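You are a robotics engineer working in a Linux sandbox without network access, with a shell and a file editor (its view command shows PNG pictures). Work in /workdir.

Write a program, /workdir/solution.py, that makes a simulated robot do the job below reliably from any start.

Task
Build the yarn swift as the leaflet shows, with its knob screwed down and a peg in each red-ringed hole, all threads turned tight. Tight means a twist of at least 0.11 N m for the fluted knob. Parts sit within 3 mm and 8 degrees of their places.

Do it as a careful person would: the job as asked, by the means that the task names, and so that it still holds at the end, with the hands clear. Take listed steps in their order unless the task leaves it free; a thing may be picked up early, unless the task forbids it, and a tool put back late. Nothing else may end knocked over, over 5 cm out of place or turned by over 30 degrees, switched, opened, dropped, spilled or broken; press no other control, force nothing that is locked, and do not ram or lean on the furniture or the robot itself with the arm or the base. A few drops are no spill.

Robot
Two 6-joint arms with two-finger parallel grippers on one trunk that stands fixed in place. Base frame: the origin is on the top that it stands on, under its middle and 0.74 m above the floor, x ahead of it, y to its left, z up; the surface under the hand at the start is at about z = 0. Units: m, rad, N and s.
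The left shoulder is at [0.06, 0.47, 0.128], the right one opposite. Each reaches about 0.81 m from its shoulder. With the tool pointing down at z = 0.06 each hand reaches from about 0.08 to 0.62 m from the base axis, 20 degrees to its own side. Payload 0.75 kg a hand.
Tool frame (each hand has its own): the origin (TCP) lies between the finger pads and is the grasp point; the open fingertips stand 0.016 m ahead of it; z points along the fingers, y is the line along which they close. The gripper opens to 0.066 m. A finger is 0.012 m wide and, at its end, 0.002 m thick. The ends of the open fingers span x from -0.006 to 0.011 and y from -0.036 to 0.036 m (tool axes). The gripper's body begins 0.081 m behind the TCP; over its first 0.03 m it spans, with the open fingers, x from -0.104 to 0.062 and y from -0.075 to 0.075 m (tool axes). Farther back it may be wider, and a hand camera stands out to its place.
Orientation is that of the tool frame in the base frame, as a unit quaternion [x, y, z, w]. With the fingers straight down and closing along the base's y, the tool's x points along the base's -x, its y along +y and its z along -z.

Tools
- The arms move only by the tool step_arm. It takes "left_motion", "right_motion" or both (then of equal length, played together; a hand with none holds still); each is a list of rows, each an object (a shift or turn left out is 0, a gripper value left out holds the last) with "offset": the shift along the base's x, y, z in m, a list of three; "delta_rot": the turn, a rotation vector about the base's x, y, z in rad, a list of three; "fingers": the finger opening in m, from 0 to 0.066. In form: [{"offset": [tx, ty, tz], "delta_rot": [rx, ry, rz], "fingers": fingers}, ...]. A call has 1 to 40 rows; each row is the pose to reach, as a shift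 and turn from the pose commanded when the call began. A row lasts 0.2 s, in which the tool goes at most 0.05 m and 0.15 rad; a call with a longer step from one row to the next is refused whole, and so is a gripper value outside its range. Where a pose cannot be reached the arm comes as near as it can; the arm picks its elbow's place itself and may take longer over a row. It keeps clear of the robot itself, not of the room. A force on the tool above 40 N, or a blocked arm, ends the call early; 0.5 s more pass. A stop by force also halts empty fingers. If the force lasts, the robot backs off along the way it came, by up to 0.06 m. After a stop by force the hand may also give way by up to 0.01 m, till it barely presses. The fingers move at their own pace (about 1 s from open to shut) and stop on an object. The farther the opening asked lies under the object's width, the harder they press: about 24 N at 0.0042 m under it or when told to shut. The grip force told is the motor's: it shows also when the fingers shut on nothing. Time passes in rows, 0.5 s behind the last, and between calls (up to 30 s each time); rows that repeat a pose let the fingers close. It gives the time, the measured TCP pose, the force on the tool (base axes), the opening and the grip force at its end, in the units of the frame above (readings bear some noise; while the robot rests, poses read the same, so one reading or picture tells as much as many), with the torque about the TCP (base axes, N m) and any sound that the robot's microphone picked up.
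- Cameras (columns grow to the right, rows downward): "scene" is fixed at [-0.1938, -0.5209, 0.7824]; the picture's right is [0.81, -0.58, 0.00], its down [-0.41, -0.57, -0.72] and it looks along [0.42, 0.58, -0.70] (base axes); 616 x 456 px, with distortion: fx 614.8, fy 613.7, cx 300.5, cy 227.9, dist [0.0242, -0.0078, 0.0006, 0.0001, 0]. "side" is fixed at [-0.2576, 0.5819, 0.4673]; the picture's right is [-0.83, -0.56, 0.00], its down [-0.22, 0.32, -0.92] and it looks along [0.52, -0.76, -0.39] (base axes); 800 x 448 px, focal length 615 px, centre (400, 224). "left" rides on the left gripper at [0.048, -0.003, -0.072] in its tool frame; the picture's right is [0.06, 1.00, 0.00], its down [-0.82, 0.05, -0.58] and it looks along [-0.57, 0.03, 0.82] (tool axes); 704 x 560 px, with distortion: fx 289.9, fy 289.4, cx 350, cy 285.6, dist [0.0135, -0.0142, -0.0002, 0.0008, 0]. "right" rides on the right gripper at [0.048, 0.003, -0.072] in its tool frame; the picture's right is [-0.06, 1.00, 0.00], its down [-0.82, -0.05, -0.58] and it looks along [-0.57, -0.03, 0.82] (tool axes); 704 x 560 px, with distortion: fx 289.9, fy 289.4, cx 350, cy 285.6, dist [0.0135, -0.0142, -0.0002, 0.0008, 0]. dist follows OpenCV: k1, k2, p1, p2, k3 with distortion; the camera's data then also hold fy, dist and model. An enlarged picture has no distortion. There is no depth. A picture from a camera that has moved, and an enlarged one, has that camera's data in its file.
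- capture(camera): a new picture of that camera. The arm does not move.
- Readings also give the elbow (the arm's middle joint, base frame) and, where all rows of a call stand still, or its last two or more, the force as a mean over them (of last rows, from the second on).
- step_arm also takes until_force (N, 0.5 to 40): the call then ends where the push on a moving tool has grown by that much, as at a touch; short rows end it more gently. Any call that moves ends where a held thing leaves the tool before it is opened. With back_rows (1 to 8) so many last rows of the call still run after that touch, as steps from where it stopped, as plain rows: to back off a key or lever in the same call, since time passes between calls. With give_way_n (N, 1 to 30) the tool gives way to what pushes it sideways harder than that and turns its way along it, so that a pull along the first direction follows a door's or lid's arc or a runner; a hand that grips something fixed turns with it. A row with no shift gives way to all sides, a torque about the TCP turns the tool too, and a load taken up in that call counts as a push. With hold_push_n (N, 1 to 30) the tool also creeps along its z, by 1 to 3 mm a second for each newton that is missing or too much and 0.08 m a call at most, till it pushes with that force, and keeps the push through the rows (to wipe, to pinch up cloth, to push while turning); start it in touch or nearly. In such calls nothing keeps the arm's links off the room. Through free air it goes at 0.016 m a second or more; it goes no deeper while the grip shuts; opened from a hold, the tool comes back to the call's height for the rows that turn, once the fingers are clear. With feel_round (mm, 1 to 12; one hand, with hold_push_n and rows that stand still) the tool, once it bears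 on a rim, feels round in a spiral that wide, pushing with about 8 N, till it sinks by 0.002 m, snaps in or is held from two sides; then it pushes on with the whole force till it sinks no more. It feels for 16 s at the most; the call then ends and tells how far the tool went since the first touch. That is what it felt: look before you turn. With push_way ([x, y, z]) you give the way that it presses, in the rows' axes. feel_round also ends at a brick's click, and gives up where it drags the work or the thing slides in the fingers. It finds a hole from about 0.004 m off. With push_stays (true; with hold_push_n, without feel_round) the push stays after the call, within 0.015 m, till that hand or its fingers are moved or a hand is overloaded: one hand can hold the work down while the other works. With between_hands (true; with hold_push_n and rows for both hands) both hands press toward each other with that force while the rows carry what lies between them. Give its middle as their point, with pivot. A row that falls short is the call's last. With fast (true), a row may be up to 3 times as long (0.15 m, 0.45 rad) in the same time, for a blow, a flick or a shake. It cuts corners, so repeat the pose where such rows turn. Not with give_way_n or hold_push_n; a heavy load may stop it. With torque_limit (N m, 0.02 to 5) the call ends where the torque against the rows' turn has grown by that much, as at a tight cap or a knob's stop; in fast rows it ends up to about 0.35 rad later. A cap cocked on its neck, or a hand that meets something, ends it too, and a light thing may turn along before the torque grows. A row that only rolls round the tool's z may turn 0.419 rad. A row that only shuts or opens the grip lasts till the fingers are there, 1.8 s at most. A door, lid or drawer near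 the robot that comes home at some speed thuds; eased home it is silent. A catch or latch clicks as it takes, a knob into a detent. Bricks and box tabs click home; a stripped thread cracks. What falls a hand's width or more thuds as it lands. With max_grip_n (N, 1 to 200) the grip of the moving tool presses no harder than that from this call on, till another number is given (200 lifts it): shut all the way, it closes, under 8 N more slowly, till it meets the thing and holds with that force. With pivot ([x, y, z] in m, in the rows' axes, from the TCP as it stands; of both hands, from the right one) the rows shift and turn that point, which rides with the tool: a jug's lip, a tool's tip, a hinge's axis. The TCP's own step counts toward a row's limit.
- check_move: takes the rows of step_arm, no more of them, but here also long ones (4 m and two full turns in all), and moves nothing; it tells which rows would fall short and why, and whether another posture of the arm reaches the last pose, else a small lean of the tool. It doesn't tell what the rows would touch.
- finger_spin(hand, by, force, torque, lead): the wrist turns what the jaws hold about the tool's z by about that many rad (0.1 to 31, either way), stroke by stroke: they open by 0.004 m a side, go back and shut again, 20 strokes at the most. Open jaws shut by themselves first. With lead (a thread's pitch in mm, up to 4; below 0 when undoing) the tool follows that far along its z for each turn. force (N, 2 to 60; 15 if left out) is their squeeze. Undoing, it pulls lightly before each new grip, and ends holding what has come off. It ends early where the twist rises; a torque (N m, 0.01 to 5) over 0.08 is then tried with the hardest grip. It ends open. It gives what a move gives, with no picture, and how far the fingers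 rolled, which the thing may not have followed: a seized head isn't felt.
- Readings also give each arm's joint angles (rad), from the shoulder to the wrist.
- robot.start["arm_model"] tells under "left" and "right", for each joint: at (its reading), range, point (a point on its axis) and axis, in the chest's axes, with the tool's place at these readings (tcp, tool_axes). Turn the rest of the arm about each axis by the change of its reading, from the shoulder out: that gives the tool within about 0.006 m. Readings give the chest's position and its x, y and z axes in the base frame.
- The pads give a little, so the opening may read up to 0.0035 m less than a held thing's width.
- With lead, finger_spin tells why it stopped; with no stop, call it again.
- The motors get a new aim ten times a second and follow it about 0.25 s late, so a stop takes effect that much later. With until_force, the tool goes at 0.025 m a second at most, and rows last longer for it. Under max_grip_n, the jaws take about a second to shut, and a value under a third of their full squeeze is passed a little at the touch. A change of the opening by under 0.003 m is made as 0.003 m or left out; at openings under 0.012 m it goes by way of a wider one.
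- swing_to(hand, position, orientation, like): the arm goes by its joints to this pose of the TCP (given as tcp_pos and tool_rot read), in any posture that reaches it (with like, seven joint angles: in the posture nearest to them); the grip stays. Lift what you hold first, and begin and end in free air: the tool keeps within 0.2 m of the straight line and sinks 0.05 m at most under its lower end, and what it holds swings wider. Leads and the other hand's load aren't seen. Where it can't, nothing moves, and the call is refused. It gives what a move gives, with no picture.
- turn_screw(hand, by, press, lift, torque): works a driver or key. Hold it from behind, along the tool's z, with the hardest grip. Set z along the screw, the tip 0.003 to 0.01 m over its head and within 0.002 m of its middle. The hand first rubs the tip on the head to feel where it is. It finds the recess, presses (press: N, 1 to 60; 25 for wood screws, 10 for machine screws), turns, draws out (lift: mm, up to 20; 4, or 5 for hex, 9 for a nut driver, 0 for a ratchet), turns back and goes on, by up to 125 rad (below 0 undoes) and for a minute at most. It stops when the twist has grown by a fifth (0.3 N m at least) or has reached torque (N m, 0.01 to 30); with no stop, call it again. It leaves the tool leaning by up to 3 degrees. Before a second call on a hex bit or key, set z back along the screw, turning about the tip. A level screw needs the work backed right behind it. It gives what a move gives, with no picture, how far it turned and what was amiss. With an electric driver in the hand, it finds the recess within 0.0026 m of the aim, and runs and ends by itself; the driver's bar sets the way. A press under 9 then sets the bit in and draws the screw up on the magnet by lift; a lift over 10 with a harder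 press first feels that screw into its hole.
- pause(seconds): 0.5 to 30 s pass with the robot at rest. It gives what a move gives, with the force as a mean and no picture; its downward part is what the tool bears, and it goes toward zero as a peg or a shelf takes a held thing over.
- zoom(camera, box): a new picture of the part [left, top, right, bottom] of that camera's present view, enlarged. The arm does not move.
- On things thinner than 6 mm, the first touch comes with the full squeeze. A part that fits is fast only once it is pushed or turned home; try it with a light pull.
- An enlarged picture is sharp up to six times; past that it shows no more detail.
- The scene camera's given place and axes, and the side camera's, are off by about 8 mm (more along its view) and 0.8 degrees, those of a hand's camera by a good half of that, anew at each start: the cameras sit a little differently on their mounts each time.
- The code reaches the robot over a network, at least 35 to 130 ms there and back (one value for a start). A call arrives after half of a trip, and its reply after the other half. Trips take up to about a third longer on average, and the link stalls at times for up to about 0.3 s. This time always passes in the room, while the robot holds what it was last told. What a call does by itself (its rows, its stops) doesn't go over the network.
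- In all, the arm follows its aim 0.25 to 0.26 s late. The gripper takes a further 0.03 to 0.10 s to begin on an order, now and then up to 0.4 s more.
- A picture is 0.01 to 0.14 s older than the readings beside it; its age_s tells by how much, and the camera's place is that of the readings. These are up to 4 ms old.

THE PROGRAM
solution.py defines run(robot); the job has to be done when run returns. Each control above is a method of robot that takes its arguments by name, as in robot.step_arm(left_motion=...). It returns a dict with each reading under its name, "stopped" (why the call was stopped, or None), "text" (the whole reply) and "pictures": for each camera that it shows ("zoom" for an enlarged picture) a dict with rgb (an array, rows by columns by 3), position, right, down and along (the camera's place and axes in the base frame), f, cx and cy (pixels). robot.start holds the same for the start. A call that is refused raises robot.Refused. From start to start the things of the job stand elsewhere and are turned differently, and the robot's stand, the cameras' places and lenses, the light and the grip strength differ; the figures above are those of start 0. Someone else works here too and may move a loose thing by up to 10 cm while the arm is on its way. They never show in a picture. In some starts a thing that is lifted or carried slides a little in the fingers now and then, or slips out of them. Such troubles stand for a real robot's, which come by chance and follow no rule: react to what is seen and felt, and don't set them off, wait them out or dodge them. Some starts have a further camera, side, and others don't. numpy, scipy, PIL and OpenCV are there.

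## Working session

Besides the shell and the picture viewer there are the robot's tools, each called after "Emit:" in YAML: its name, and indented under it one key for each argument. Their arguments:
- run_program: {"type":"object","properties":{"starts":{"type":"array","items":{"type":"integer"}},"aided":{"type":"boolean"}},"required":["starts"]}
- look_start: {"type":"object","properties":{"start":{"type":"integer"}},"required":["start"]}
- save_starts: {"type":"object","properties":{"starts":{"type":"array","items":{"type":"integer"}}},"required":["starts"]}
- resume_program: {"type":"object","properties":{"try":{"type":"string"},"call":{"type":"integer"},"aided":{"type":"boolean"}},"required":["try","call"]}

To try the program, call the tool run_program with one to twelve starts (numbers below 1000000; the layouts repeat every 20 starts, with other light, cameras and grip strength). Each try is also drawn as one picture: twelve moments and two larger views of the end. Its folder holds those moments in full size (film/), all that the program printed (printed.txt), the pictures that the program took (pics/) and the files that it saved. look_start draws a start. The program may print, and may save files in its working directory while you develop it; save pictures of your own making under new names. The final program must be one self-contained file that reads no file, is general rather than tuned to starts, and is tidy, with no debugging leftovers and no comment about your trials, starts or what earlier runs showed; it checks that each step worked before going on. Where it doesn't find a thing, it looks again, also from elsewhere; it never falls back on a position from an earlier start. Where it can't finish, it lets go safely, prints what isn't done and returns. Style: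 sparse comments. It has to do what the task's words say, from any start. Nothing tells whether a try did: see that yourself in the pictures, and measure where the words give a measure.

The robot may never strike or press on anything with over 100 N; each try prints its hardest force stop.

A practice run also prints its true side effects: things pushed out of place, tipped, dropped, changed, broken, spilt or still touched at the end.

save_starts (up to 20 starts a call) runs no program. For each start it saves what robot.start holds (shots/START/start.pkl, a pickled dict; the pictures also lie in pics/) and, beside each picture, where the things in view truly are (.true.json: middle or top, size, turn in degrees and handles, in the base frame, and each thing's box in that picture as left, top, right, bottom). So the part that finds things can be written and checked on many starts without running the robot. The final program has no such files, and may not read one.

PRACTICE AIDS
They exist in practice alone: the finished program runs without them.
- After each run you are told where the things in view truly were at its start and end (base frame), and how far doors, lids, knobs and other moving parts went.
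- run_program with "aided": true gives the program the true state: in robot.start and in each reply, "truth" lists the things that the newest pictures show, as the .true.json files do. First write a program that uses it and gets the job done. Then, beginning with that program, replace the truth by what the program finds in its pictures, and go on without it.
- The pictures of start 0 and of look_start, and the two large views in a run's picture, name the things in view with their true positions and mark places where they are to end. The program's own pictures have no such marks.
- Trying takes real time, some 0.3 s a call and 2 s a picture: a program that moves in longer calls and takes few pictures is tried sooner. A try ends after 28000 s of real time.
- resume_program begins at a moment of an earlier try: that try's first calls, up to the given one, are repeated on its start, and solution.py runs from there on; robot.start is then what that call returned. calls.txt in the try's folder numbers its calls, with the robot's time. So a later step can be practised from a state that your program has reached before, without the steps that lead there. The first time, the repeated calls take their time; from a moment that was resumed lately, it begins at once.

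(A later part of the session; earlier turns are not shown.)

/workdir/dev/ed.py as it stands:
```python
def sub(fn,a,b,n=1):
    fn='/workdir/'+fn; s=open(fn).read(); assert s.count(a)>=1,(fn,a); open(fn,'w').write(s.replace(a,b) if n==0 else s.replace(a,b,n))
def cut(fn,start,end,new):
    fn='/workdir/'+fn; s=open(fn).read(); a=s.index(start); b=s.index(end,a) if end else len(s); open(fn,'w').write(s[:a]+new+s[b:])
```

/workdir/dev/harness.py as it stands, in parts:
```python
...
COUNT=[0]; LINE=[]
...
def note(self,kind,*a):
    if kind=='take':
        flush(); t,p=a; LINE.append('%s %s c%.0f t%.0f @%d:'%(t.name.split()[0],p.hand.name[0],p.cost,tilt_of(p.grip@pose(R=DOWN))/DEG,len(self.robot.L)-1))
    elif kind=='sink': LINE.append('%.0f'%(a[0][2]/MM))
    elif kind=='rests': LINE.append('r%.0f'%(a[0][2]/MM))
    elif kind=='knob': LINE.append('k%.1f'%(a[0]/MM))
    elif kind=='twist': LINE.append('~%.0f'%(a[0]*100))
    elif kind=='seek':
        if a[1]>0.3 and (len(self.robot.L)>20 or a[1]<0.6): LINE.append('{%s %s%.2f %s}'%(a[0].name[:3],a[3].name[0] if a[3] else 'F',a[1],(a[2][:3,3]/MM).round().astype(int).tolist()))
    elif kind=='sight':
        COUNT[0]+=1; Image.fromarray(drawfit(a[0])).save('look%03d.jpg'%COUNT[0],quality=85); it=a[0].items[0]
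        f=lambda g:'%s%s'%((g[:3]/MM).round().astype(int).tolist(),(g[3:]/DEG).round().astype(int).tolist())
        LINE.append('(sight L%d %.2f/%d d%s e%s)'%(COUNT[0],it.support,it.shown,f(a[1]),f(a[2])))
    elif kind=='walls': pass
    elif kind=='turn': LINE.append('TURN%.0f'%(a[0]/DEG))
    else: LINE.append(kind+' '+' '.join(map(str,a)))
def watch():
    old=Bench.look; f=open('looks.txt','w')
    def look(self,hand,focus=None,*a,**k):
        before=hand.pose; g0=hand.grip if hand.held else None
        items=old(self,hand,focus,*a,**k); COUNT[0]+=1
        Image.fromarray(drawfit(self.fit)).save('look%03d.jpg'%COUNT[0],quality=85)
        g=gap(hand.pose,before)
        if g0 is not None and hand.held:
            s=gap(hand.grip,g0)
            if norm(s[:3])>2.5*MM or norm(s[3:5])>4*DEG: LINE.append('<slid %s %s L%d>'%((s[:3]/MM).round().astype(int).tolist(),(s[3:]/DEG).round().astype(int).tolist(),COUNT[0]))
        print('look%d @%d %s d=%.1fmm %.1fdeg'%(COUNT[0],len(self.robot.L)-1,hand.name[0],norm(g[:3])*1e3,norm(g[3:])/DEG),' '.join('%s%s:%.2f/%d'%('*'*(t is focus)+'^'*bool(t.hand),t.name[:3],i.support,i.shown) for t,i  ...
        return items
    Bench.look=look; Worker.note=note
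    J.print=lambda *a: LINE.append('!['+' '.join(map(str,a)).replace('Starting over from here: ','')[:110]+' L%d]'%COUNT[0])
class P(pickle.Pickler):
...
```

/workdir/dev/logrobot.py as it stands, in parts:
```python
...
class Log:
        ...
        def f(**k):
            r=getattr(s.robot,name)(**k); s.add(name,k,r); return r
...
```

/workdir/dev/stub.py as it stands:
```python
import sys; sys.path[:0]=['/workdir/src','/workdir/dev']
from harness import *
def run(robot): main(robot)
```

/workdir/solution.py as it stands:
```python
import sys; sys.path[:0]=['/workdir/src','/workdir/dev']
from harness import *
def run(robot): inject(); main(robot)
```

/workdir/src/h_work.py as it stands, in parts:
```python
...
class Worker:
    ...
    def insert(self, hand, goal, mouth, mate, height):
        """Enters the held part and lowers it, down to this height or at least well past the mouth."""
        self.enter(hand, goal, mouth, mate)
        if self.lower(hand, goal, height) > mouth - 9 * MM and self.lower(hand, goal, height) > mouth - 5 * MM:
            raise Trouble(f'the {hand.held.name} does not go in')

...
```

```bash
cd /workdir && cp dev/stub.py solution.py && python - <<'E'
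import sys; sys.path.insert(0,'dev')
from ed import *
sub('dev/harness.py',"""        LINE.append('(sight L%d %.2f/%d d%s e%s)'%(COUNT[0],it.support,it.shown,f(a[1]),f(a[2])))""","""        LINE.append('(s%.2f)'%it.support)""")
sub('dev/harness.py',""".replace('Starting over from here: ','')[:110]""",""".replace('Starting over from here: ','').replace('the held thing left the tool; the commanded pose is now the measured one','SLIP')[:110]""")
E
```

```text
(no output)
```

Emit:
run_program:
  starts: [3014,96,115,118,139,165,173,174]

```text
start 3014: the program ran to its end; ended at 722 s after 352 calls; force stops 0; side effects: none; picture: runs/064_start3014/film.png
truly, at the start (base frame, m): swift base middle [0.35, 0.05, 0.044], turned -90.0 degrees; thick bearing washer middle [0.392, 0.22, 0.013], turned 70.0 degrees; brown swift arm middle [0.223, 0.308, 0.017], turned -83.0 degrees; pale swift arm middle [0.476, 0.004, 0.017], turned -90.0 degrees; skein peg middle [0.395, -0.18, 0.063], turned -90.0 degrees; skein peg middle [0.395, 0.28, 0.063], turned -90.0 degrees; skein peg middle [0.305, -0.18, 0.063], turned -90.0 degrees; skein peg middle [0.305, 0.28, 0.063], turned -90.0 degrees; fluted knob middle [0.39, -0.071, 0.02], turned 40.0 degrees; green felt board middle [0.36, 0.05, 0.013], turned -90.0 degrees; swift leaflet middle [0.63, 0.05, 0.133], turned -90.0 degrees
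truly, at the end (base frame, m): swift base middle [0.349, 0.05, 0.044], turned -90.0 degrees; thick bearing washer middle [0.349, 0.05, 0.047], turned -126.0 degrees; brown swift arm middle [0.349, 0.05, 0.059], turned -105.0 degrees; pale swift arm middle [0.349, 0.05, 0.059], turned -15.0 degrees; skein peg middle [0.228, 0.083, 0.105], turned -60.0 degrees; skein peg middle [0.382, 0.17, 0.105], turned -105.0 degrees; skein peg middle [0.315, -0.07, 0.105], turned -75.0 degrees; skein peg middle [0.469, 0.018, 0.105], turned -105.0 degrees; fluted knob middle [0.349, 0.05, 0.079], turned 128.0 degrees
washer l c5 t10 @17: ![stopped in row 4 (left hand): SLIP L7] {was l0.75 [391, 222, 9]}
washer l c5 t0 @32: 33 21 8 3 1 r0 r0
brown l c3 t0 @63: 25 20 16 r0 r0
pale l c2 t20 @90: 19 17 11 8 r-1 r-1
knob r c1 t0 @121: 16 4 -0
knob l c3 t0 @142: grip [1.2 0.5] 1 9 k8.6 k7.4 k6.2 k5.4 k4.3 k3.3 k2.2 ~11 ~15 ~20 ~16 ~16 ~17 ~24
peg l c1 t30 @242: 11 6 0 r-1 r0
peg r c1 t20 @268: 9 6 1 r-0 r1
peg r c0 t0 @297: 11 6 1 r0 r0
peg l c0 t0 @323: 11 7 1 r-0 r0 inspect 
left: 0 calls 353

start 96: the program ran to its end; ended at 781 s after 367 calls; force stops 0; side effects: none; picture: runs/064_start96/film.png
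truly, at the start (base frame, m): swift base middle [0.361, -0.042, 0.044], turned -74.0 degrees; thick bearing washer middle [0.284, 0.082, 0.013], turned -122.0 degrees; brown swift arm middle [0.133, -0.104, 0.016], turned -73.0 degrees; pale swift arm middle [0.4, 0.269, 0.017], turned 91.0 degrees; skein peg middle [0.344, -0.177, 0.063], turned -89.0 degrees; skein peg middle [0.336, 0.282, 0.063], turned -89.0 degrees; skein peg middle [0.254, -0.179, 0.063], turned -89.0 degrees; skein peg middle [0.246, 0.281, 0.063], turned -89.0 degrees; fluted knob middle [0.421, -0.168, 0.02], turned -57.0 degrees; green felt board middle [0.305, 0.052, 0.013], turned -89.0 degrees; swift leaflet middle [0.58, 0.05, 0.133], turned -90.0 degrees
truly, at the end (base frame, m): swift base middle [0.346, -0.025, 0.044], turned -65.0 degrees; thick bearing washer middle [0.345, -0.025, 0.047], turned -143.0 degrees; brown swift arm middle [0.346, -0.025, 0.059], turned -135.0 degrees; pale swift arm middle [0.346, -0.026, 0.059], turned -45.0 degrees; skein peg middle [0.435, -0.114, 0.103], turned -93.0 degrees; skein peg middle [0.257, 0.062, 0.107], turned -120.0 degrees; skein peg middle [0.258, -0.114, 0.105], turned -134.0 degrees; skein peg middle [0.435, 0.063, 0.105], turned -90.0 degrees; fluted knob middle [0.346, -0.025, 0.079], turned -82.0 degrees
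draw [-20.  20.   0.]
washer l c5 t10 @37: 34 22 9 5 -0 r-0 r-0
brown r c4 t0 @70: 26 23 20 17 r0 r0
pale l c2 t10 @101: 18 16 11 9 r-0 r-0
knob r c6 t0 @133: grip [0.2 0. ] 1 9 k8.2 k7.4 k6.2 k5.5 k4.2 k3.5 k2.2 ~10 ~17 ~18 ~17 ~17 ~17 ~21
peg l c1 t20 @239: 12 9 4 -0 r-0 r0
peg r c0 t10 @268: 11 6 1 r0 r0
peg r c0 t0 @294: 11 6 2 -1 r-0 r-0
peg l c0 t0 @322: 13 8 3 0 r0 r0 inspect 
left: 0 calls 368

start 115: the program ran to its end; ended at 846 s after 431 calls; force stops 0; side effects: none; picture: runs/064_start115/film.png
truly, at the start (base frame, m): swift base middle [0.352, 0.122, 0.044], turned -99.0 degrees; thick bearing washer middle [0.453, 0.252, 0.013], turned -26.0 degrees; brown swift arm middle [0.197, 0.166, 0.017], turned 78.0 degrees; pale swift arm middle [0.472, 0.044, 0.017], turned 90.0 degrees; skein peg middle [0.39, -0.128, 0.063], turned -88.0 degrees; skein peg middle [0.375, 0.332, 0.063], turned -88.0 degrees; skein peg middle [0.3, -0.131, 0.063], turned -88.0 degrees; skein peg middle [0.285, 0.329, 0.063], turned -88.0 degrees; fluted knob middle [0.397, -0.054, 0.02], turned -9.0 degrees; green felt board middle [0.348, 0.101, 0.013], turned -88.0 degrees; swift leaflet middle [0.63, 0.05, 0.133], turned -90.0 degrees
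truly, at the end (base frame, m): swift base middle [0.35, 0.123, 0.044], turned -100.0 degrees; thick bearing washer middle [0.351, 0.123, 0.047], turned 115.0 degrees; brown swift arm middle [0.35, 0.123, 0.059], turned 72.0 degrees; pale swift arm middle [0.35, 0.123, 0.059], turned 161.0 degrees; skein peg middle [0.312, 0.003, 0.105], turned -77.0 degrees; skein peg middle [0.231, 0.162, 0.103], turned -120.0 degrees; skein peg middle [0.468, 0.083, 0.107], turned -51.0 degrees; skein peg middle [0.389, 0.242, 0.105], turned -101.0 degrees; fluted knob middle [0.35, 0.123, 0.079], turned -148.0 degrees
washer l c4 t0 @16: ![stopped in row 4 (left hand): SLIP L7] {was l0.80 [442, 260, 9]}
washer l c4 t0 @31: ![the washer is not where it was L10] {was F0.75 [368, 286, 9]}
washer l c5 t10 @43: 33 25 25 r-0 r-0
brown l c2 t0 @70: 27 24 19 17 r-0 r-0
pale l c1 t10 @98: 18 13 8 r-0 r-0
knob r c4 t0 @129: 18 3 1 0
knob l c5 t0 @151: grip [0.5 0.1] 1 10 k8.2 k7.3 k6.1 k5.1 k4.0 k3.4 k2.0 ~17 ~20 ~16 ~20 ~33
peg l c2 t30 @252: 11 6 -0 r-0 r-0
peg r c0 t10 @284: 13 9 5 0 r-1 r-0
peg l c0 t0 @323: 13 13 14 15 14 15 12 7 2 1 r1 r1
peg l c0 t0 @399: 12 7 2 0 r-0 r0 inspect 
left: 0 calls 432

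start 118: the program ran to its end; ended at 775 s after 397 calls; force stops 0; side effects: none; picture: runs/064_start118/film.png
truly, at the start (base frame, m): swift base middle [0.292, 0.053, 0.044], turned -92.0 degrees; thick bearing washer middle [0.298, 0.243, 0.013], turned 38.0 degrees; brown swift arm middle [0.17, 0.032, 0.017], turned 84.0 degrees; pale swift arm middle [0.423, 0.106, 0.017], turned -99.0 degrees; skein peg middle [0.33, -0.178, 0.063], turned -92.0 degrees; skein peg middle [0.343, 0.281, 0.063], turned -92.0 degrees; skein peg middle [0.24, -0.176, 0.063], turned -92.0 degrees; skein peg middle [0.253, 0.284, 0.063], turned -92.0 degrees; fluted knob middle [0.405, -0.161, 0.02], turned 99.0 degrees; green felt board middle [0.302, 0.052, 0.013], turned -92.0 degrees; swift leaflet middle [0.58, 0.05, 0.133], turned -90.0 degrees
truly, at the end (base frame, m): swift base middle [0.291, 0.053, 0.044], turned -92.0 degrees; thick bearing washer middle [0.291, 0.053, 0.047], turned 52.0 degrees; brown swift arm middle [0.291, 0.053, 0.059], turned 76.0 degrees; pale swift arm middle [0.291, 0.053, 0.059], turned -14.0 degrees; skein peg middle [0.261, -0.068, 0.105], turned -74.0 degrees; skein peg middle [0.412, 0.023, 0.105], turned -108.0 degrees; skein peg middle [0.17, 0.084, 0.105], turned -73.0 degrees; skein peg middle [0.321, 0.174, 0.105], turned -108.0 degrees; fluted knob middle [0.291, 0.053, 0.079], turned -98.0 degrees
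washer l c5 t10 @16: 33 22 10 5 2 r-0 r0
brown l c2 t0 @48: 25 20 17 r-0 r-0
pale l c2 t10 @72: 19 16 11 8 r-1 r-1
knob r c1 t10 @100: 17 5 -0
knob l c3 t0 @121: grip [ 0.9 -0.1] 2 9 k7.7 k6.5 k5.5 k4.5 k3.4 k2.5 k1.4 ~17 ~18 ~20 ~14 ~18 ~20 ~21 ~17 ~13 ~18 ~21 ~16 ~16 ~17 ~6 ~8 ~5 ~-10 ~-5 ~2 ~19 ~32
peg l c1 t20 @232: 13 7 2 0 r-0 r0
peg r c1 t20 @260: 7 3 1 r0 r0
peg l c0 t0 @295: 13 12 13 13 13 13 13 13 12 9 3 0 r-0 r0
peg r c0 t0 @363: 12 9 5 0 r0 r-0 inspect 
left: 0 calls 398

start 139: the program ran to its end; ended at 689 s after 332 calls; force stops 0; side effects: none; picture: runs/064_start139/film.png
truly, at the start (base frame, m): swift base middle [0.3, 0.0, 0.044], turned -90.0 degrees; thick bearing washer middle [0.422, 0.224, 0.013], turned 161.0 degrees; brown swift arm middle [0.15, -0.1, 0.017], turned -79.0 degrees; pale swift arm middle [0.425, 0.0, 0.017], turned -90.0 degrees; skein peg middle [0.345, -0.23, 0.063], turned -90.0 degrees; skein peg middle [0.345, 0.23, 0.063], turned -90.0 degrees; skein peg middle [0.255, -0.23, 0.063], turned -90.0 degrees; skein peg middle [0.255, 0.23, 0.063], turned -90.0 degrees; fluted knob middle [0.448, -0.223, 0.02], turned -91.0 degrees; green felt board middle [0.31, 0.0, 0.013], turned -90.0 degrees; swift leaflet middle [0.582, -0.047, 0.133], turned -90.0 degrees
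truly, at the end (base frame, m): swift base middle [0.299, 0.0, 0.044], turned -90.0 degrees; thick bearing washer middle [0.299, -0.001, 0.047], turned 128.0 degrees; brown swift arm middle [0.299, 0.0, 0.059], turned -105.0 degrees; pale swift arm middle [0.299, 0.0, 0.059], turned -15.0 degrees; skein peg middle [0.265, -0.12, 0.105], turned -75.0 degrees; skein peg middle [0.177, 0.032, 0.104], turned -120.0 degrees; skein peg middle [0.418, -0.032, 0.106], turned -90.0 degrees; skein peg middle [0.331, 0.12, 0.105], turned -90.0 degrees; fluted knob middle [0.299, 0.0, 0.079], turned -98.0 degrees
washer l c4 t0 @17: 33 21 10 5 1 r0 r0
brown r c2 t0 @48: <slid [0, 0, 3] [0, 3, 0] L20> 26 21 16 r0 r0
pale l c2 t10 @76: 19 15 10 9 r-0 r-0
knob r c4 t0 @108: grip [-1.7 -0. ] 0 9 k9.5 k7.5 k6.3 k5.5 k4.3 k3.5 k2.6 ~16 ~16 ~16 ~19 ~11 ~18 ~23
peg r c1 t20 @203: 11 6 2 1 r1 r1
peg l c0 t0 @229: 13 13 10 6 1 r-0 r0
peg r c0 t0 @265: 11 6 3 0 r-0 r-0
peg l c0 t0 @298: 13 9 6 1 r0 r0 inspect 
left: 0 calls 333

start 165: the program ran to its end; ended at 873 s after 428 calls; force stops 0; side effects: none; picture: runs/064_start165/film.png
truly, at the start (base frame, m): swift base middle [0.35, 0.05, 0.044], turned -90.0 degrees; thick bearing washer middle [0.394, 0.221, 0.013], turned 37.0 degrees; brown swift arm middle [0.248, 0.244, 0.017], turned -89.0 degrees; pale swift arm middle [0.475, 0.05, 0.017], turned -90.0 degrees; skein peg middle [0.395, -0.18, 0.063], turned -90.0 degrees; skein peg middle [0.395, 0.28, 0.063], turned -90.0 degrees; skein peg middle [0.305, -0.18, 0.063], turned -90.0 degrees; skein peg middle [0.305, 0.28, 0.063], turned -90.0 degrees; fluted knob middle [0.378, -0.118, 0.02], turned -70.0 degrees; green felt board middle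 [0.36, 0.05, 0.013], turned -90.0 degrees; swift leaflet middle [0.63, 0.05, 0.133], turned -90.0 degrees
truly, at the end (base frame, m): swift base middle [0.349, 0.051, 0.044], turned -90.0 degrees; thick bearing washer middle [0.349, 0.051, 0.047], turned -117.0 degrees; brown swift arm middle [0.349, 0.051, 0.059], turned -105.0 degrees; pale swift arm middle [0.349, 0.05, 0.059], turned -15.0 degrees; skein peg middle [0.318, -0.071, 0.105], turned -60.0 degrees; skein peg middle [0.47, 0.018, 0.103], turned -103.0 degrees; skein peg middle [0.229, 0.082, 0.107], turned -60.0 degrees; skein peg middle [0.381, 0.172, 0.105], turned -104.0 degrees; fluted knob middle [0.349, 0.051, 0.079], turned 47.0 degrees
washer l c5 t10 @19: ![stopped in row 10 (left hand): SLIP L7] {was l0.84 [400, 216, 9]}
washer l c5 t0 @34: 33 25 10 4 1 r-0 r-0
brown l c3 t0 @63: <slid [0, 0, 3] [0, -2, 0] L26> 25 21 16 r-0 r-0
pale l c2 t10 @94: 17 12 8 r-1 r-1
knob r c3 t10 @124: <slid [0, 1, -3] [0, -3, 0] L45> 21 5 -0
knob l c5 t0 @146: grip [-3.5 -0.3] 1 14 9 4 -0 ![the knob sits askew in the fingers L59]
knob l c3 t0 @173: grip [-0.2  0.1] 0 9 k7.0 k7.2 k6.1 k5.3 k4.1 k2.9 k1.9 ~17 ~22
peg l c2 t30 @267: 11 6 3 0 r-0 r0
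peg r c1 t20 @309: 14 14 11 9 2 1 r-3 r0
peg l c0 t0 @365: 12 7 2 0 r0 r0
peg r c0 t0 @393: 11 6 2 1 r1 r0 inspect 
left: 0 calls 429

start 173: the program ran to its end; ended at 818 s after 376 calls; force stops 0; side effects: none; picture: runs/064_start173/film.png
truly, at the start (base frame, m): swift base middle [0.346, -0.023, 0.044], turned 8.0 degrees; thick bearing washer middle [0.412, 0.146, 0.013], turned -151.0 degrees; brown swift arm middle [0.235, 0.0, 0.017], turned -90.0 degrees; pale swift arm middle [0.475, 0.0, 0.017], turned -90.0 degrees; skein peg middle [0.395, -0.23, 0.063], turned -90.0 degrees; skein peg middle [0.395, 0.23, 0.063], turned -90.0 degrees; skein peg middle [0.305, -0.23, 0.063], turned -90.0 degrees; skein peg middle [0.305, 0.23, 0.063], turned -90.0 degrees; fluted knob middle [0.359, -0.145, 0.02], turned 158.0 degrees; green felt board middle [0.36, 0.0, 0.013], turned -90.0 degrees; swift leaflet middle [0.63, -0.02, 0.133], turned -90.0 degrees
truly, at the end (base frame, m): swift base middle [0.345, -0.023, 0.044], turned 7.0 degrees; thick bearing washer middle [0.345, -0.023, 0.047], turned 168.0 degrees; brown swift arm middle [0.346, -0.023, 0.059], turned -116.0 degrees; pale swift arm middle [0.346, -0.023, 0.059], turned 154.0 degrees; skein peg middle [0.291, -0.135, 0.105], turned -75.0 degrees; skein peg middle [0.235, 0.032, 0.107], turned -134.0 degrees; skein peg middle [0.459, -0.078, 0.103], turned -90.0 degrees; skein peg middle [0.401, 0.089, 0.105], turned -89.0 degrees; fluted knob middle [0.345, -0.023, 0.079], turned 159.0 degrees
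washer l c5 t10 @18: 34 33 25 25 r-0 r-0
brown r c8 t10 @47: 24 20 17 r1 r1 ![the pale bar is out of reach L25] ![the pale bar is out of reach L25]
pale r c2 t20 @94: <slid [2, 0, 3] [0, 3, 0] L33> 16 12 8 r-0 r0 TURN-30
knob r c6 t0 @134: grip [-0.7  0.1] 3 10 k10.2 k7.9 k6.5 k5.8 k4.8 k3.7 k2.6 k1.5 ~12 ~17 ~16 ~16 ~20 ~20 ~19 ~17 ~20 ~19 ~19 ~35
peg r c1 t20 @247: 13 13 10 5 1 r0 r0
peg l c0 t10 @285: 13 11 5 1 r0 r0
peg l c0 t0 @319: 12 9 3 1 r1 r0
peg r c0 t0 @346: 11 6 1 r0 r0 inspect 
left: 0 calls 377

start 174: the program ran to its end; ended at 799 s after 387 calls; force stops 0; side effects: none; picture: runs/064_start174/film.png
truly, at the start (base frame, m): swift base middle [0.35, 0.05, 0.044], turned -90.0 degrees; thick bearing washer middle [0.392, 0.22, 0.013], turned 70.0 degrees; brown swift arm middle [0.223, 0.308, 0.017], turned -83.0 degrees; pale swift arm middle [0.476, 0.004, 0.017], turned -90.0 degrees; skein peg middle [0.395, -0.18, 0.063], turned -90.0 degrees; skein peg middle [0.395, 0.28, 0.063], turned -90.0 degrees; skein peg middle [0.305, -0.18, 0.063], turned -90.0 degrees; skein peg middle [0.305, 0.28, 0.063], turned -90.0 degrees; fluted knob middle [0.39, -0.071, 0.02], turned 40.0 degrees; green felt board middle [0.36, 0.05, 0.013], turned -90.0 degrees; swift leaflet middle [0.63, 0.05, 0.133], turned -90.0 degrees
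truly, at the end (base frame, m): swift base middle [0.349, 0.05, 0.044], turned -90.0 degrees; thick bearing washer middle [0.349, 0.05, 0.047], turned -53.0 degrees; brown swift arm middle [0.35, 0.049, 0.059], turned -106.0 degrees; pale swift arm middle [0.35, 0.05, 0.059], turned -16.0 degrees; skein peg middle [0.23, 0.084, 0.107], turned -61.0 degrees; skein peg middle [0.47, 0.015, 0.103], turned -105.0 degrees; skein peg middle [0.315, -0.071, 0.105], turned -75.0 degrees; skein peg middle [0.384, 0.169, 0.105], turned -91.0 degrees; fluted knob middle [0.349, 0.05, 0.079], turned -66.0 degrees
{pal F0.46 [475, 0, 8]}
washer l c5 t10 @17: ![stopped in row 5 (left hand): SLIP L7] {was l0.85 [392, 221, 9]}
washer l c5 t0 @32: 33 22 10 5 1 r-1 r-1
brown l c3 t0 @60: 26 25 20 16 r0 r0
pale l c2 t20 @88: <slid [1, 0, 3] [0, 2, 0] L35> 17 12 7 r-1 r-0
knob r c1 t0 @116: 17 5 -1
knob l c5 t0 @138: grip [0.3 0. ] 1 10 9 k8.4 k7.4 k6.4 k5.5 k4.3 k3.2 k2.0 k1.1 ~13 ~10 ~13 ~14 ~12 ~16 ~15 ~21 ~17 ~18 ~23
peg l c1 t30 @253: 13 11 6 1 r-0 r0
peg r c1 t20 @289: 11 8 2 1 r0 r0
peg l c0 t0 @323: 13 8 7 1 r-0 r0
peg r c0 t0 @355: 12 6 1 r-0 r-0 inspect 
left: 0 calls 388
```

```bash
cd /workdir; python dev/build.py; wc solution.py; awk 'length>120' solution.py | head; python -m pyflakes solution.py 2>&1 | head; cat dev/build.py
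```

```text
  2208  13557 108344 solution.py
python3.13: No module named pyflakes
"""Concatenates src/*.py into one file."""
import glob,re,sys
parts=[]
for f in sorted(glob.glob('/workdir/src/*.py')):
    s=open(f).read()
    s=re.sub(r'^from [a-j]_\w+ import \*\n+','',s)
    s=s.replace("    def note(self, *words):\n        pass\n\n","")
    s=''.join(l for l in s.splitlines(True) if not l.strip().startswith('self.note('))
    parts.append(s.strip('\n'))
head='''"""Builds the yarn swift: washer, brown bar, pale bar, knob, four pegs.

Shapes of the parts are fitted to the edges in the pictures. Each picture of a hand's camera corrects the map, the
true pose of that hand and the place of the part in its fingers.
"""
'''
open(sys.argv[1] if sys.argv[1:] else '/workdir/solution.py','w').write(head+'\n\n\n'.join(parts)+'\n')
```

```bash
cd /workdir; wc src/*.py; cat runs/064_start173/printed.txt | head -80
```

```text
   160    632   4735 src/a_geom.py
   195   1291   9500 src/b_shape.py
    82    561   3713 src/c_parts.py
   165    998   8221 src/d_fit.py
   206   1083   9133 src/e_hand.py
   207   1218   9778 src/f_bench.py
   273   2282  15672 src/g_plan.py
   254   1498  12325 src/h_work.py
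   338   2229  19122 src/i_find.py
   339   1802  16709 src/j_job.py
  2219  13594 108908 total
washer l c5 t10 @18: 34 33 25 25 r-0 r-0
brown r c8 t10 @47: 24 20 17 r1 r1 ![the pale bar is out of reach L25] ![the pale bar is out of reach L25]
pale r c2 t20 @94: <slid [2, 0, 3] [0, 3, 0] L33> 16 12 8 r-0 r0 TURN-30
knob r c6 t0 @134: grip [-0.7  0.1] 3 10 k10.2 k7.9 k6.5 k5.8 k4.8 k3.7 k2.6 k1.5 ~12 ~17 ~16 ~16 ~20 ~20 ~19 ~17 ~20 ~19 ~19 ~35
peg r c1 t20 @247: 13 13 10 5 1 r0 r0
peg l c0 t10 @285: 13 11 5 1 r0 r0
peg l c0 t0 @319: 12 9 3 1 r1 r0
peg r c0 t0 @346: 11 6 1 r0 r0 inspect 
left: 0 calls 377
```

```bash
cd /workdir; cat src/g_plan.py
```

```text
from f_bench import *

# ---------------------------------------------------------------- planning grasps and ways


def lattice(low, high, step=12):
    axes = [np.linspace(a, b, int(math.ceil((b - a) / step)) + 1) for a, b in zip(low, high)]
    return np.stack(np.meshgrid(*axes), -1).reshape(-1, 3) * MM


BODY = np.vstack([lattice((-24, -78, -75), (24, 78, -75)), lattice((-24, -78, -102), (24, 78, -102), 26),
                  lattice((30, -11, -88), (66, 11, -66)), lattice((-118, -28, -110), (-30, 28, -110), 15),
                  lattice((-118, -28, -148), (-118, 28, -148), 28), lattice((-40, -40, -230), (40, 40, -130), 50)])
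FINGER = np.vstack([lattice((x0, y0, z), (x1, y1, z)) for x0, x1, y0, y1, z in (
    (-3, 9, 0, 2, 16), (-6, 11, 0, 7, 5), (-11, 13, 1, 13, -8), (-18, 17, 4, 20, -24), (-29, 28, 4, 26, -42),
    (-24, 24, 5, 28, -60))])
HULLS = {BASE: np.array([heading(k * 15 * DEG) * 70 * MM for k in range(24)]),
         WASHER: lattice((-12, -12, 0), (12, 12, 0)), KNOB: lattice((-14, -14, 0), (14, 14, 0), 14),
         PEG: np.vstack([lattice((0, 0, 0), (0, 0, 0)), lattice((-7, -7, 14), (7, 7, 100), 15)]),
         BROWN: lattice((-175, -13, 0), (175, 13, 16), 16), PALE: lattice((-175, -13, 0), (175, 13, 16), 16)}
ON_ITS_SIDE = pose((-PEG_HEIGHT / 2, 0, 9 * MM), rot(EY * math.pi / 2))


def rolled_bar(middle, roll):
    """The pose of a bar that lies along x."""
    return pose(middle, rot(EX * roll)) @ pose(-EZ * BAR_HEIGHT / 2)


def bar_grip(shift, roll, lean=0.0, depth=5 * MM):
    """The tool's pose, in the bar's frame, that comes from above when the bar is rolled so far."""
    R = rot(EY * lean * np.sign(shift)) @ DOWN
    return inv(rolled_bar((0, 0, 0), roll)) @ pose([shift, 0, 5 * MM * lean - depth] - R @ TIP, R)


def hand_points(opening):
    finger = FINGER + EY * opening / 2
    return np.vstack([BODY, finger, finger * [1, -1, 1]])


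def clearance(points, obstacles):
    return min(shape.distance(apply(back, points)).min() for shape, back in obstacles)


def grips(thing, upright=False):
    """Tool poses in the part's frame, each with a cost. A bar may be pinched high up, to clear the board's edge."""
    depth = {BASE: 39.0, WASHER: 1.0, KNOB: 5.0, PEG: 68.0}.get(thing.shape, 3.0) * MM
    if upright:
        yield pose([1.2 * MM, 0, depth + TIP[2]], DOWN), 0.0
        return
    if thing.lying:
        for tilt, height in product((-40, -45, 50, -50, 55, -55, 60, 75, -75, 90, -90, 110, -110), (68, 55, 80)):
            R = rot(-EY * tilt * DEG) @ DOWN
            tip = np.array([2.5 * np.sign(tilt), 0, height]) * MM
            yield pose(tip - R @ TIP, R), min((tilt / 40) ** 2, 3) + (height != 68)
        return
    shifts = {BROWN: (-27, -18, -9, 0, 9, 18, 27), PALE: (-38, -29, 29, 38)}.get(thing.shape, (0,))
    ways = [(tilt, depth, 0) for tilt in (0, 10, 20, -10, -20) + (30, 40, -30) * (not thing.is_bar)]
    ways += [(0, 7 * MM, 8), (0, 10.5 * MM, 12)] * thing.is_bar
    for (tilt, depth, cost), shift in product(ways, shifts):
        R, pad = rot(-EY * tilt * DEG) @ DOWN, min(thing.height - depth, 20 * MM) / 2
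        tip = depth + 5 * MM * abs(math.sin(tilt * DEG))
        p = np.array([shift * MM + (depth + pad - tip) * math.tan(tilt * DEG) * 0.7, 0, tip])
        cost += (tilt / 25) ** 2 * (1 if tilt > 0 else 1.5) + (shift / 40) ** 2 + (abs(shift) < 20) * thing.is_bar
        yield pose(p - R @ TIP, R), cost


Plan = namedtuple('Plan', 'cost hand grip start opening')
NO_PLAN = Plan(math.inf, None, None, None, None)


class Planner:
    """A goal is a pair: a function that gives the part's pose from what is known by now, and a cost."""

    def __init__(self, bench):
        self.bench = bench

    @staticmethod
    def strain(hand, T, rise):
        """How awkward it is to reach this pose, and as much higher; inf if the arm cannot."""
        stretch = hand.chain.stretch(shifted(T, EZ * rise))
        if stretch > 0.592 or T[2, 2] > -0.35:
            return math.inf
        low, high = hand.solve(T), hand.solve(shifted(T, EZ * rise))
        if low is None or high is None or abs(low[5]) > 2.8:
            return math.inf
        return (max(stretch - 0.55, 0) / 0.025) ** 2 + (low[5] / 2.5) ** 2 + (T[2, 1] / 0.15) ** 2

    def crowding(self, T, opening, obstacles, rise):
        points = apply(T, hand_points(opening))
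        if clearance(points, self.bench.ground()) < 0.3 * MM:
            return math.inf
        free = clearance(np.vstack([points, points + EZ * rise / 2]), obstacles)
        return math.inf if free < -0.5 * MM else (max(16 * MM - free, 0) / (6 * MM)) ** 2 + 20 * max(4 - free / MM, 0)

    def room(self, *poses):
        """How clear of all that is not part of the swift a bar is at these poses."""
        own = [thing for thing in self.bench.things if thing.is_bar or thing.rides_on(self.bench.base)]
        return clearance(np.vstack([apply(T, HULLS[BROWN]) for T in poses]), self.bench.obstacles(*own))

    def cramping(self, *poses):
        free = self.room(*poses)
        return math.inf if free < 0 else (max(14 * MM - free, 0) / (4 * MM)) ** 2

    def best(self, hand, poses, opening, obstacles, rise):
        """The cheapest of these (tool pose, cost) pairs, as (cost, number)."""
        ranked = sorted((self.strain(hand, T, rise) + cost, k) for k, (T, cost) in enumerate(poses))
        best = (math.inf, None)
        for cost, k in ranked:
            if cost >= best[0]:
                break
            best = min(best, (cost + self.crowding(poses[k][0], opening, obstacles, rise), k), key=lambda b: b[0])
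        return best

    @staticmethod
    def alike(thing):
        """Turns about the part's own z that leave it as it is."""
        count = 2 if thing.is_bar else 24
        return [flat_pose((0, 0, 0), 2 * math.pi * k / count) for k in range(count)]

    def landing(self, hand, thing, grip, goals, rise):
        """The cheapest goal for a part held this way, turned to suit the arm: (cost, goal function)."""
        goals = [(goal, cost + (self.cramping(goal()) if thing.is_bar else 0)) for goal, cost in goals]
        ways = list(product(goals, self.alike(thing)))
        poses = [(goal() @ turn @ grip, cost) for (goal, cost), turn in ways]
        cost, k = self.best(hand, poses, thing.width + 10 * MM, self.bench.obstacles(thing), rise)
        return cost, lambda: ways[k][0][0]() @ ways[k][1]

    def transfer(self, thing, goals, rise, upright=False):
        """The best way to take the part so that it can be brought to one of the goals."""
        obstacles, starts = self.bench.obstacles(thing), [thing.T @ turn for turn in self.alike(thing)]
        openings = [(thing.width + (24 if thing.shape is PEG else 18) * MM, 0), (thing.width + 10 * MM, 6)]
        ways = [(cost + tight, grip, opening) for grip, cost in grips(thing, upright) for opening, tight in openings]
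        best = NO_PLAN
        for (cost, grip, opening), hand in product(sorted(ways, key=lambda way: way[0]), self.bench.hands):
            if cost >= best.cost:
                break
            take, k = self.best(hand, [(T @ grip, 0) for T in starts], opening, obstacles, 50 * MM)
            if cost + take < best.cost:
                total = cost + take + self.landing(hand, thing, grip, goals, rise)[0]
                best = Plan(total, hand, grip, starts[k], opening) if total < best.cost else best
        return best

    def salvage(self, bar):
        """The best way to take a tumbled bar so that the hand can roll its ringed face toward the other hand."""
        best, opening = NO_PLAN, bar.width + 18 * MM
        ways = product(self.bench.hands, self.alike(bar), (-34, 34), ((0, 5, 0), (20, 5, 2), (0, 1, 8), (0, -2.5, 12)))
        for hand, turn, shift, (lean, depth, cost) in ways:
            grip = bar_grip(shift * MM, hand.side * quarters(bar.T) * 90 * DEG, lean * DEG, depth * MM)
            cost, _ = self.best(hand, [(bar.T @ turn @ grip, cost)], opening, self.bench.obstacles(bar), 50 * MM)
            best = Plan(cost, hand, grip, bar.T @ turn, opening) if cost < best.cost else best
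        return best

    def headroom(self, thing, bars):
        """How clear of these bars the part stays when it is lifted straight up."""
        points = apply(thing.T, HULLS[thing.shape])
        column = np.vstack([points + EZ * z for z in np.arange(20, 80, 8) * MM])
        return clearance(column, [(bar.shape, inv(bar.T)) for bar in bars] + [(STAND, np.eye(4))])

    def free_spots(self, thing):
        """Goals where the part can be put down: bare felt or table, and for a peg the empty holders."""
        board, obstacles, spots = self.bench.board.T, self.bench.obstacles(thing), []
        attitude, yaws = np.eye(4), (90, 0, 30, -30) if thing.is_bar else (0,)
        if thing.shape is PEG:
            holders = [board @ pose(p) for p in HOLDERS]
            spots = [(lambda T=T: T, 0) for T in holders if clearance(apply(T, [EZ * 0.06]), obstacles) > 0]
            attitude, yaws = ON_ITS_SIDE, (130, 180, 230) * thing.lying
        for x, y, yaw in product(np.arange(-243, 140, 27), np.arange(-378, 380, 27), yaws):
            local = flat_pose((x * MM, y * MM, 0), yaw * DEG) @ attitude
            beyond = (np.abs(apply(local, HULLS[thing.shape])[:, :2]) - BOARD_REACH).max(1)
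            on_felt = beyond.max() < (25 if thing.is_bar else -12) * MM
            T = board @ shifted(local, EZ * FELT_Z * on_felt)
            points = apply(T, HULLS[thing.shape])
            if on_felt or beyond.min() > 20 * MM and points[:, 0].min() > 0 and np.abs(points[:, 1]).max() < 0.45:
                free = clearance(np.vstack([points + EZ * z * MM for z in (8, 50, 70)]), obstacles)
                if free > 14 * MM:
                    spots.append((lambda T=T: T, (max(45 * MM - free, 0) / 0.015) ** 2 + 2 * (not on_felt)))
        return spots

    def relay(self, thing, goals, rise, upright):
        """A free spot that the part can be moved to, and from there to a goal: (cost, plan, spot)."""
        middle = (thing.T[:3, 3] + 2 * goals[0][0]()[:3, 3]) / 3
        spots = sorted(self.free_spots(thing), key=lambda spot: spot[1] + (norm(spot[0]()[:3, 3] - middle) / 0.08) ** 2)
        best, tried = (math.inf, NO_PLAN, None), []
        for spot in spots:
            if len(tried) >= (8 if best[0] < 18 else 60):
                break
            if any(norm(gap(spot[0](), T) * [1, 1, 1, 0, 0, 0.07]) < (20 + len(tried)) * MM for T in tried):
                continue
            tried.append(spot[0]())
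            with self.bench.supposing(thing, spot[0]()):
                onward = self.transfer(thing, goals, rise, upright).cost
            if onward < best[0]:
                plan = self.transfer(thing, [spot], 30 * MM)
                best = min(best, (onward + plan.cost, plan, spot), key=lambda b: b[0])
        return best

    def turning(self, bars, angle):
        """How best to lead the mounted bars round between loose fingers: (cost, hand, tool poses)."""
        bench, best = self.bench, (math.inf, None, None)
        shares = np.linspace(0, 1, int(abs(angle) / (3 * DEG)) + 2)
        rooms = [self.room(*(bench.spin(angle * s) @ bar.T for bar in bars)) for s in shares]
        if min(rooms) < min(rooms[0] - MM, 6 * MM):
            return best
        ways = product((0, 20, -20, 35), bars, (-90, 90, -155, 155), (0, math.pi), bench.hands)
        for tilt, bar, radius, flip, hand in ways:
            R = rot(-EY * tilt * DEG) @ DOWN
            T = bar.T @ flat_pose((radius * MM, 0, 0), flip) @ pose(EZ * 4 * MM - R @ TIP, R)
            poses = [bench.spin(angle * s) @ T for s in shares]
            cost = (tilt / 25) ** 2 + max(self.strain(hand, P, 50 * MM) for P in poses[::4] + poses[-1:])
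            if cost < best[0] and abs(hand.solve(poses[0])[5] - hand.solve(poses[-1])[5]) < abs(angle) + 1.5:
                for s in (0, 0.5, 1):
                    with bench.supposing(bench.brown, bench.spin(angle * s) @ bench.brown.T):
                        cost += self.crowding(bench.spin(angle * s) @ T, 44 * MM, bench.obstacles(bar), 40 * MM)
                best = min(best, (cost, hand, poses), key=lambda b: b[0])
        return best

    def route(self, hand, goal, opening=0.0):
        """Tool poses that lead clear of everything to the goal, if need be after a step out from under something."""
        start, points = hand.aimed, hand_points(max(hand.width, opening))
        if hand.solve(goal) is None:
            raise Trouble('out of reach')
        if hand.held:
            points = np.vstack([points, apply(hand.grip, HULLS[hand.held.shape])])
        obstacles = self.bench.obstacles() + self.bench.ground()
        free = lambda T: clearance(apply(T, points), obstacles)
        for step in [np.zeros(3)] + [heading(k * 45 * DEG) * far * MM for far in (30, 60) for k in range(8)]:
            out = sweep(start, shifted(start, step), 10 * MM) if step.any() else []
            if all(hand.solve(T) is not None and free(T) > min(free(start) - MM, 4 * MM) for T in out):
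                way = self.arch(hand, shifted(start, step), goal, free)
                if way:
                    return out + way
        raise Trouble('no free way')

    def arch(self, hand, start, goal, free):
        """The way up, across and down; None if there is none."""
        grip, q0, q1 = hand.grip if hand.held else np.eye(4), hand.solve(start), hand.solve(goal)
        q0 = hand.aim if q0 is None else q0
        turn = goal[:3, :3] @ start[:3, :3].T
        by_joints = (q1[0] - q0[0]) * hand.chain.axes[0, 2] + (q1[5] - q0[5]) * (hand.chain.frames(q0)[2][5, 2])
        yaw = by_joints + wrap(math.atan2(turn[1, 0] - turn[0, 1], turn[0, 0] + turn[1, 1]) - by_joints)
        aside = np.cross(EZ, unit(goal[:3, 3] - start[:3, 3]))
        ways = product(np.arange(min(start[2, 3], goal[2, 3]), 0.27, 0.015), (0, -0.05, 0.05, -0.11, 0.11))
        open_above = lambda end, top: min(map(free, sweep(end, top, 8 * MM))) > min(free(end) - 3 * MM, MM)
        best = (4 * MM, None)
        for height, bend in sorted(ways, key=lambda way: way[0] + 0.7 * abs(way[1])):
            A, B = (self.raised(hand, T, height) for T in (start, goal))
            if min(free(A), free(B)) <= best[0]:
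                continue
            across = [A] + [T @ inv(grip) for T in sweep(A @ grip, B @ grip, 18 * MM if bend else 25 * MM, yaw)]
            bows = bend * np.sin(np.linspace(0, math.pi, len(across))) ** 2
            across = [shifted(T, aside * bow) for T, bow in zip(across, bows)]
            margin = min(map(free, across))
            if margin <= best[0] or any(norm(gap(a, b)[:3]) > 45 * MM for a, b in zip(across, across[1:])):
                continue
            joints = [hand.solve(T) for T in across]
            if any(q is None for q in joints) or np.abs(np.diff(joints, axis=0)).max() > 0.5:
                continue
            if open_above(start, A) and open_above(goal, B):
                up, down = (sweep(a, b, 20 * MM) if norm(gap(a, b)) > MM else [] for a, b in ((start, A), (B, goal)))
                best = (margin, up + across + [B] + down)
                if margin > 14 * MM:
                    break
        return best[1]

    @staticmethod
    def raised(hand, T, height):
        """T lifted to this height, and drawn toward the shoulder as far as the arm's reach demands."""
        if T[2, 3] >= height:
            return T
        T = shifted(T, EZ * (height - T[2, 3]))
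        reach = apply(T, hand.chain.wrist) - hand.chain.shoulder
        excess = norm(reach[:2]) - math.sqrt(0.59 ** 2 - reach[2] ** 2)
        return shifted(T, -unit(reach * [1, 1, 0]) * max(excess, 0))
```

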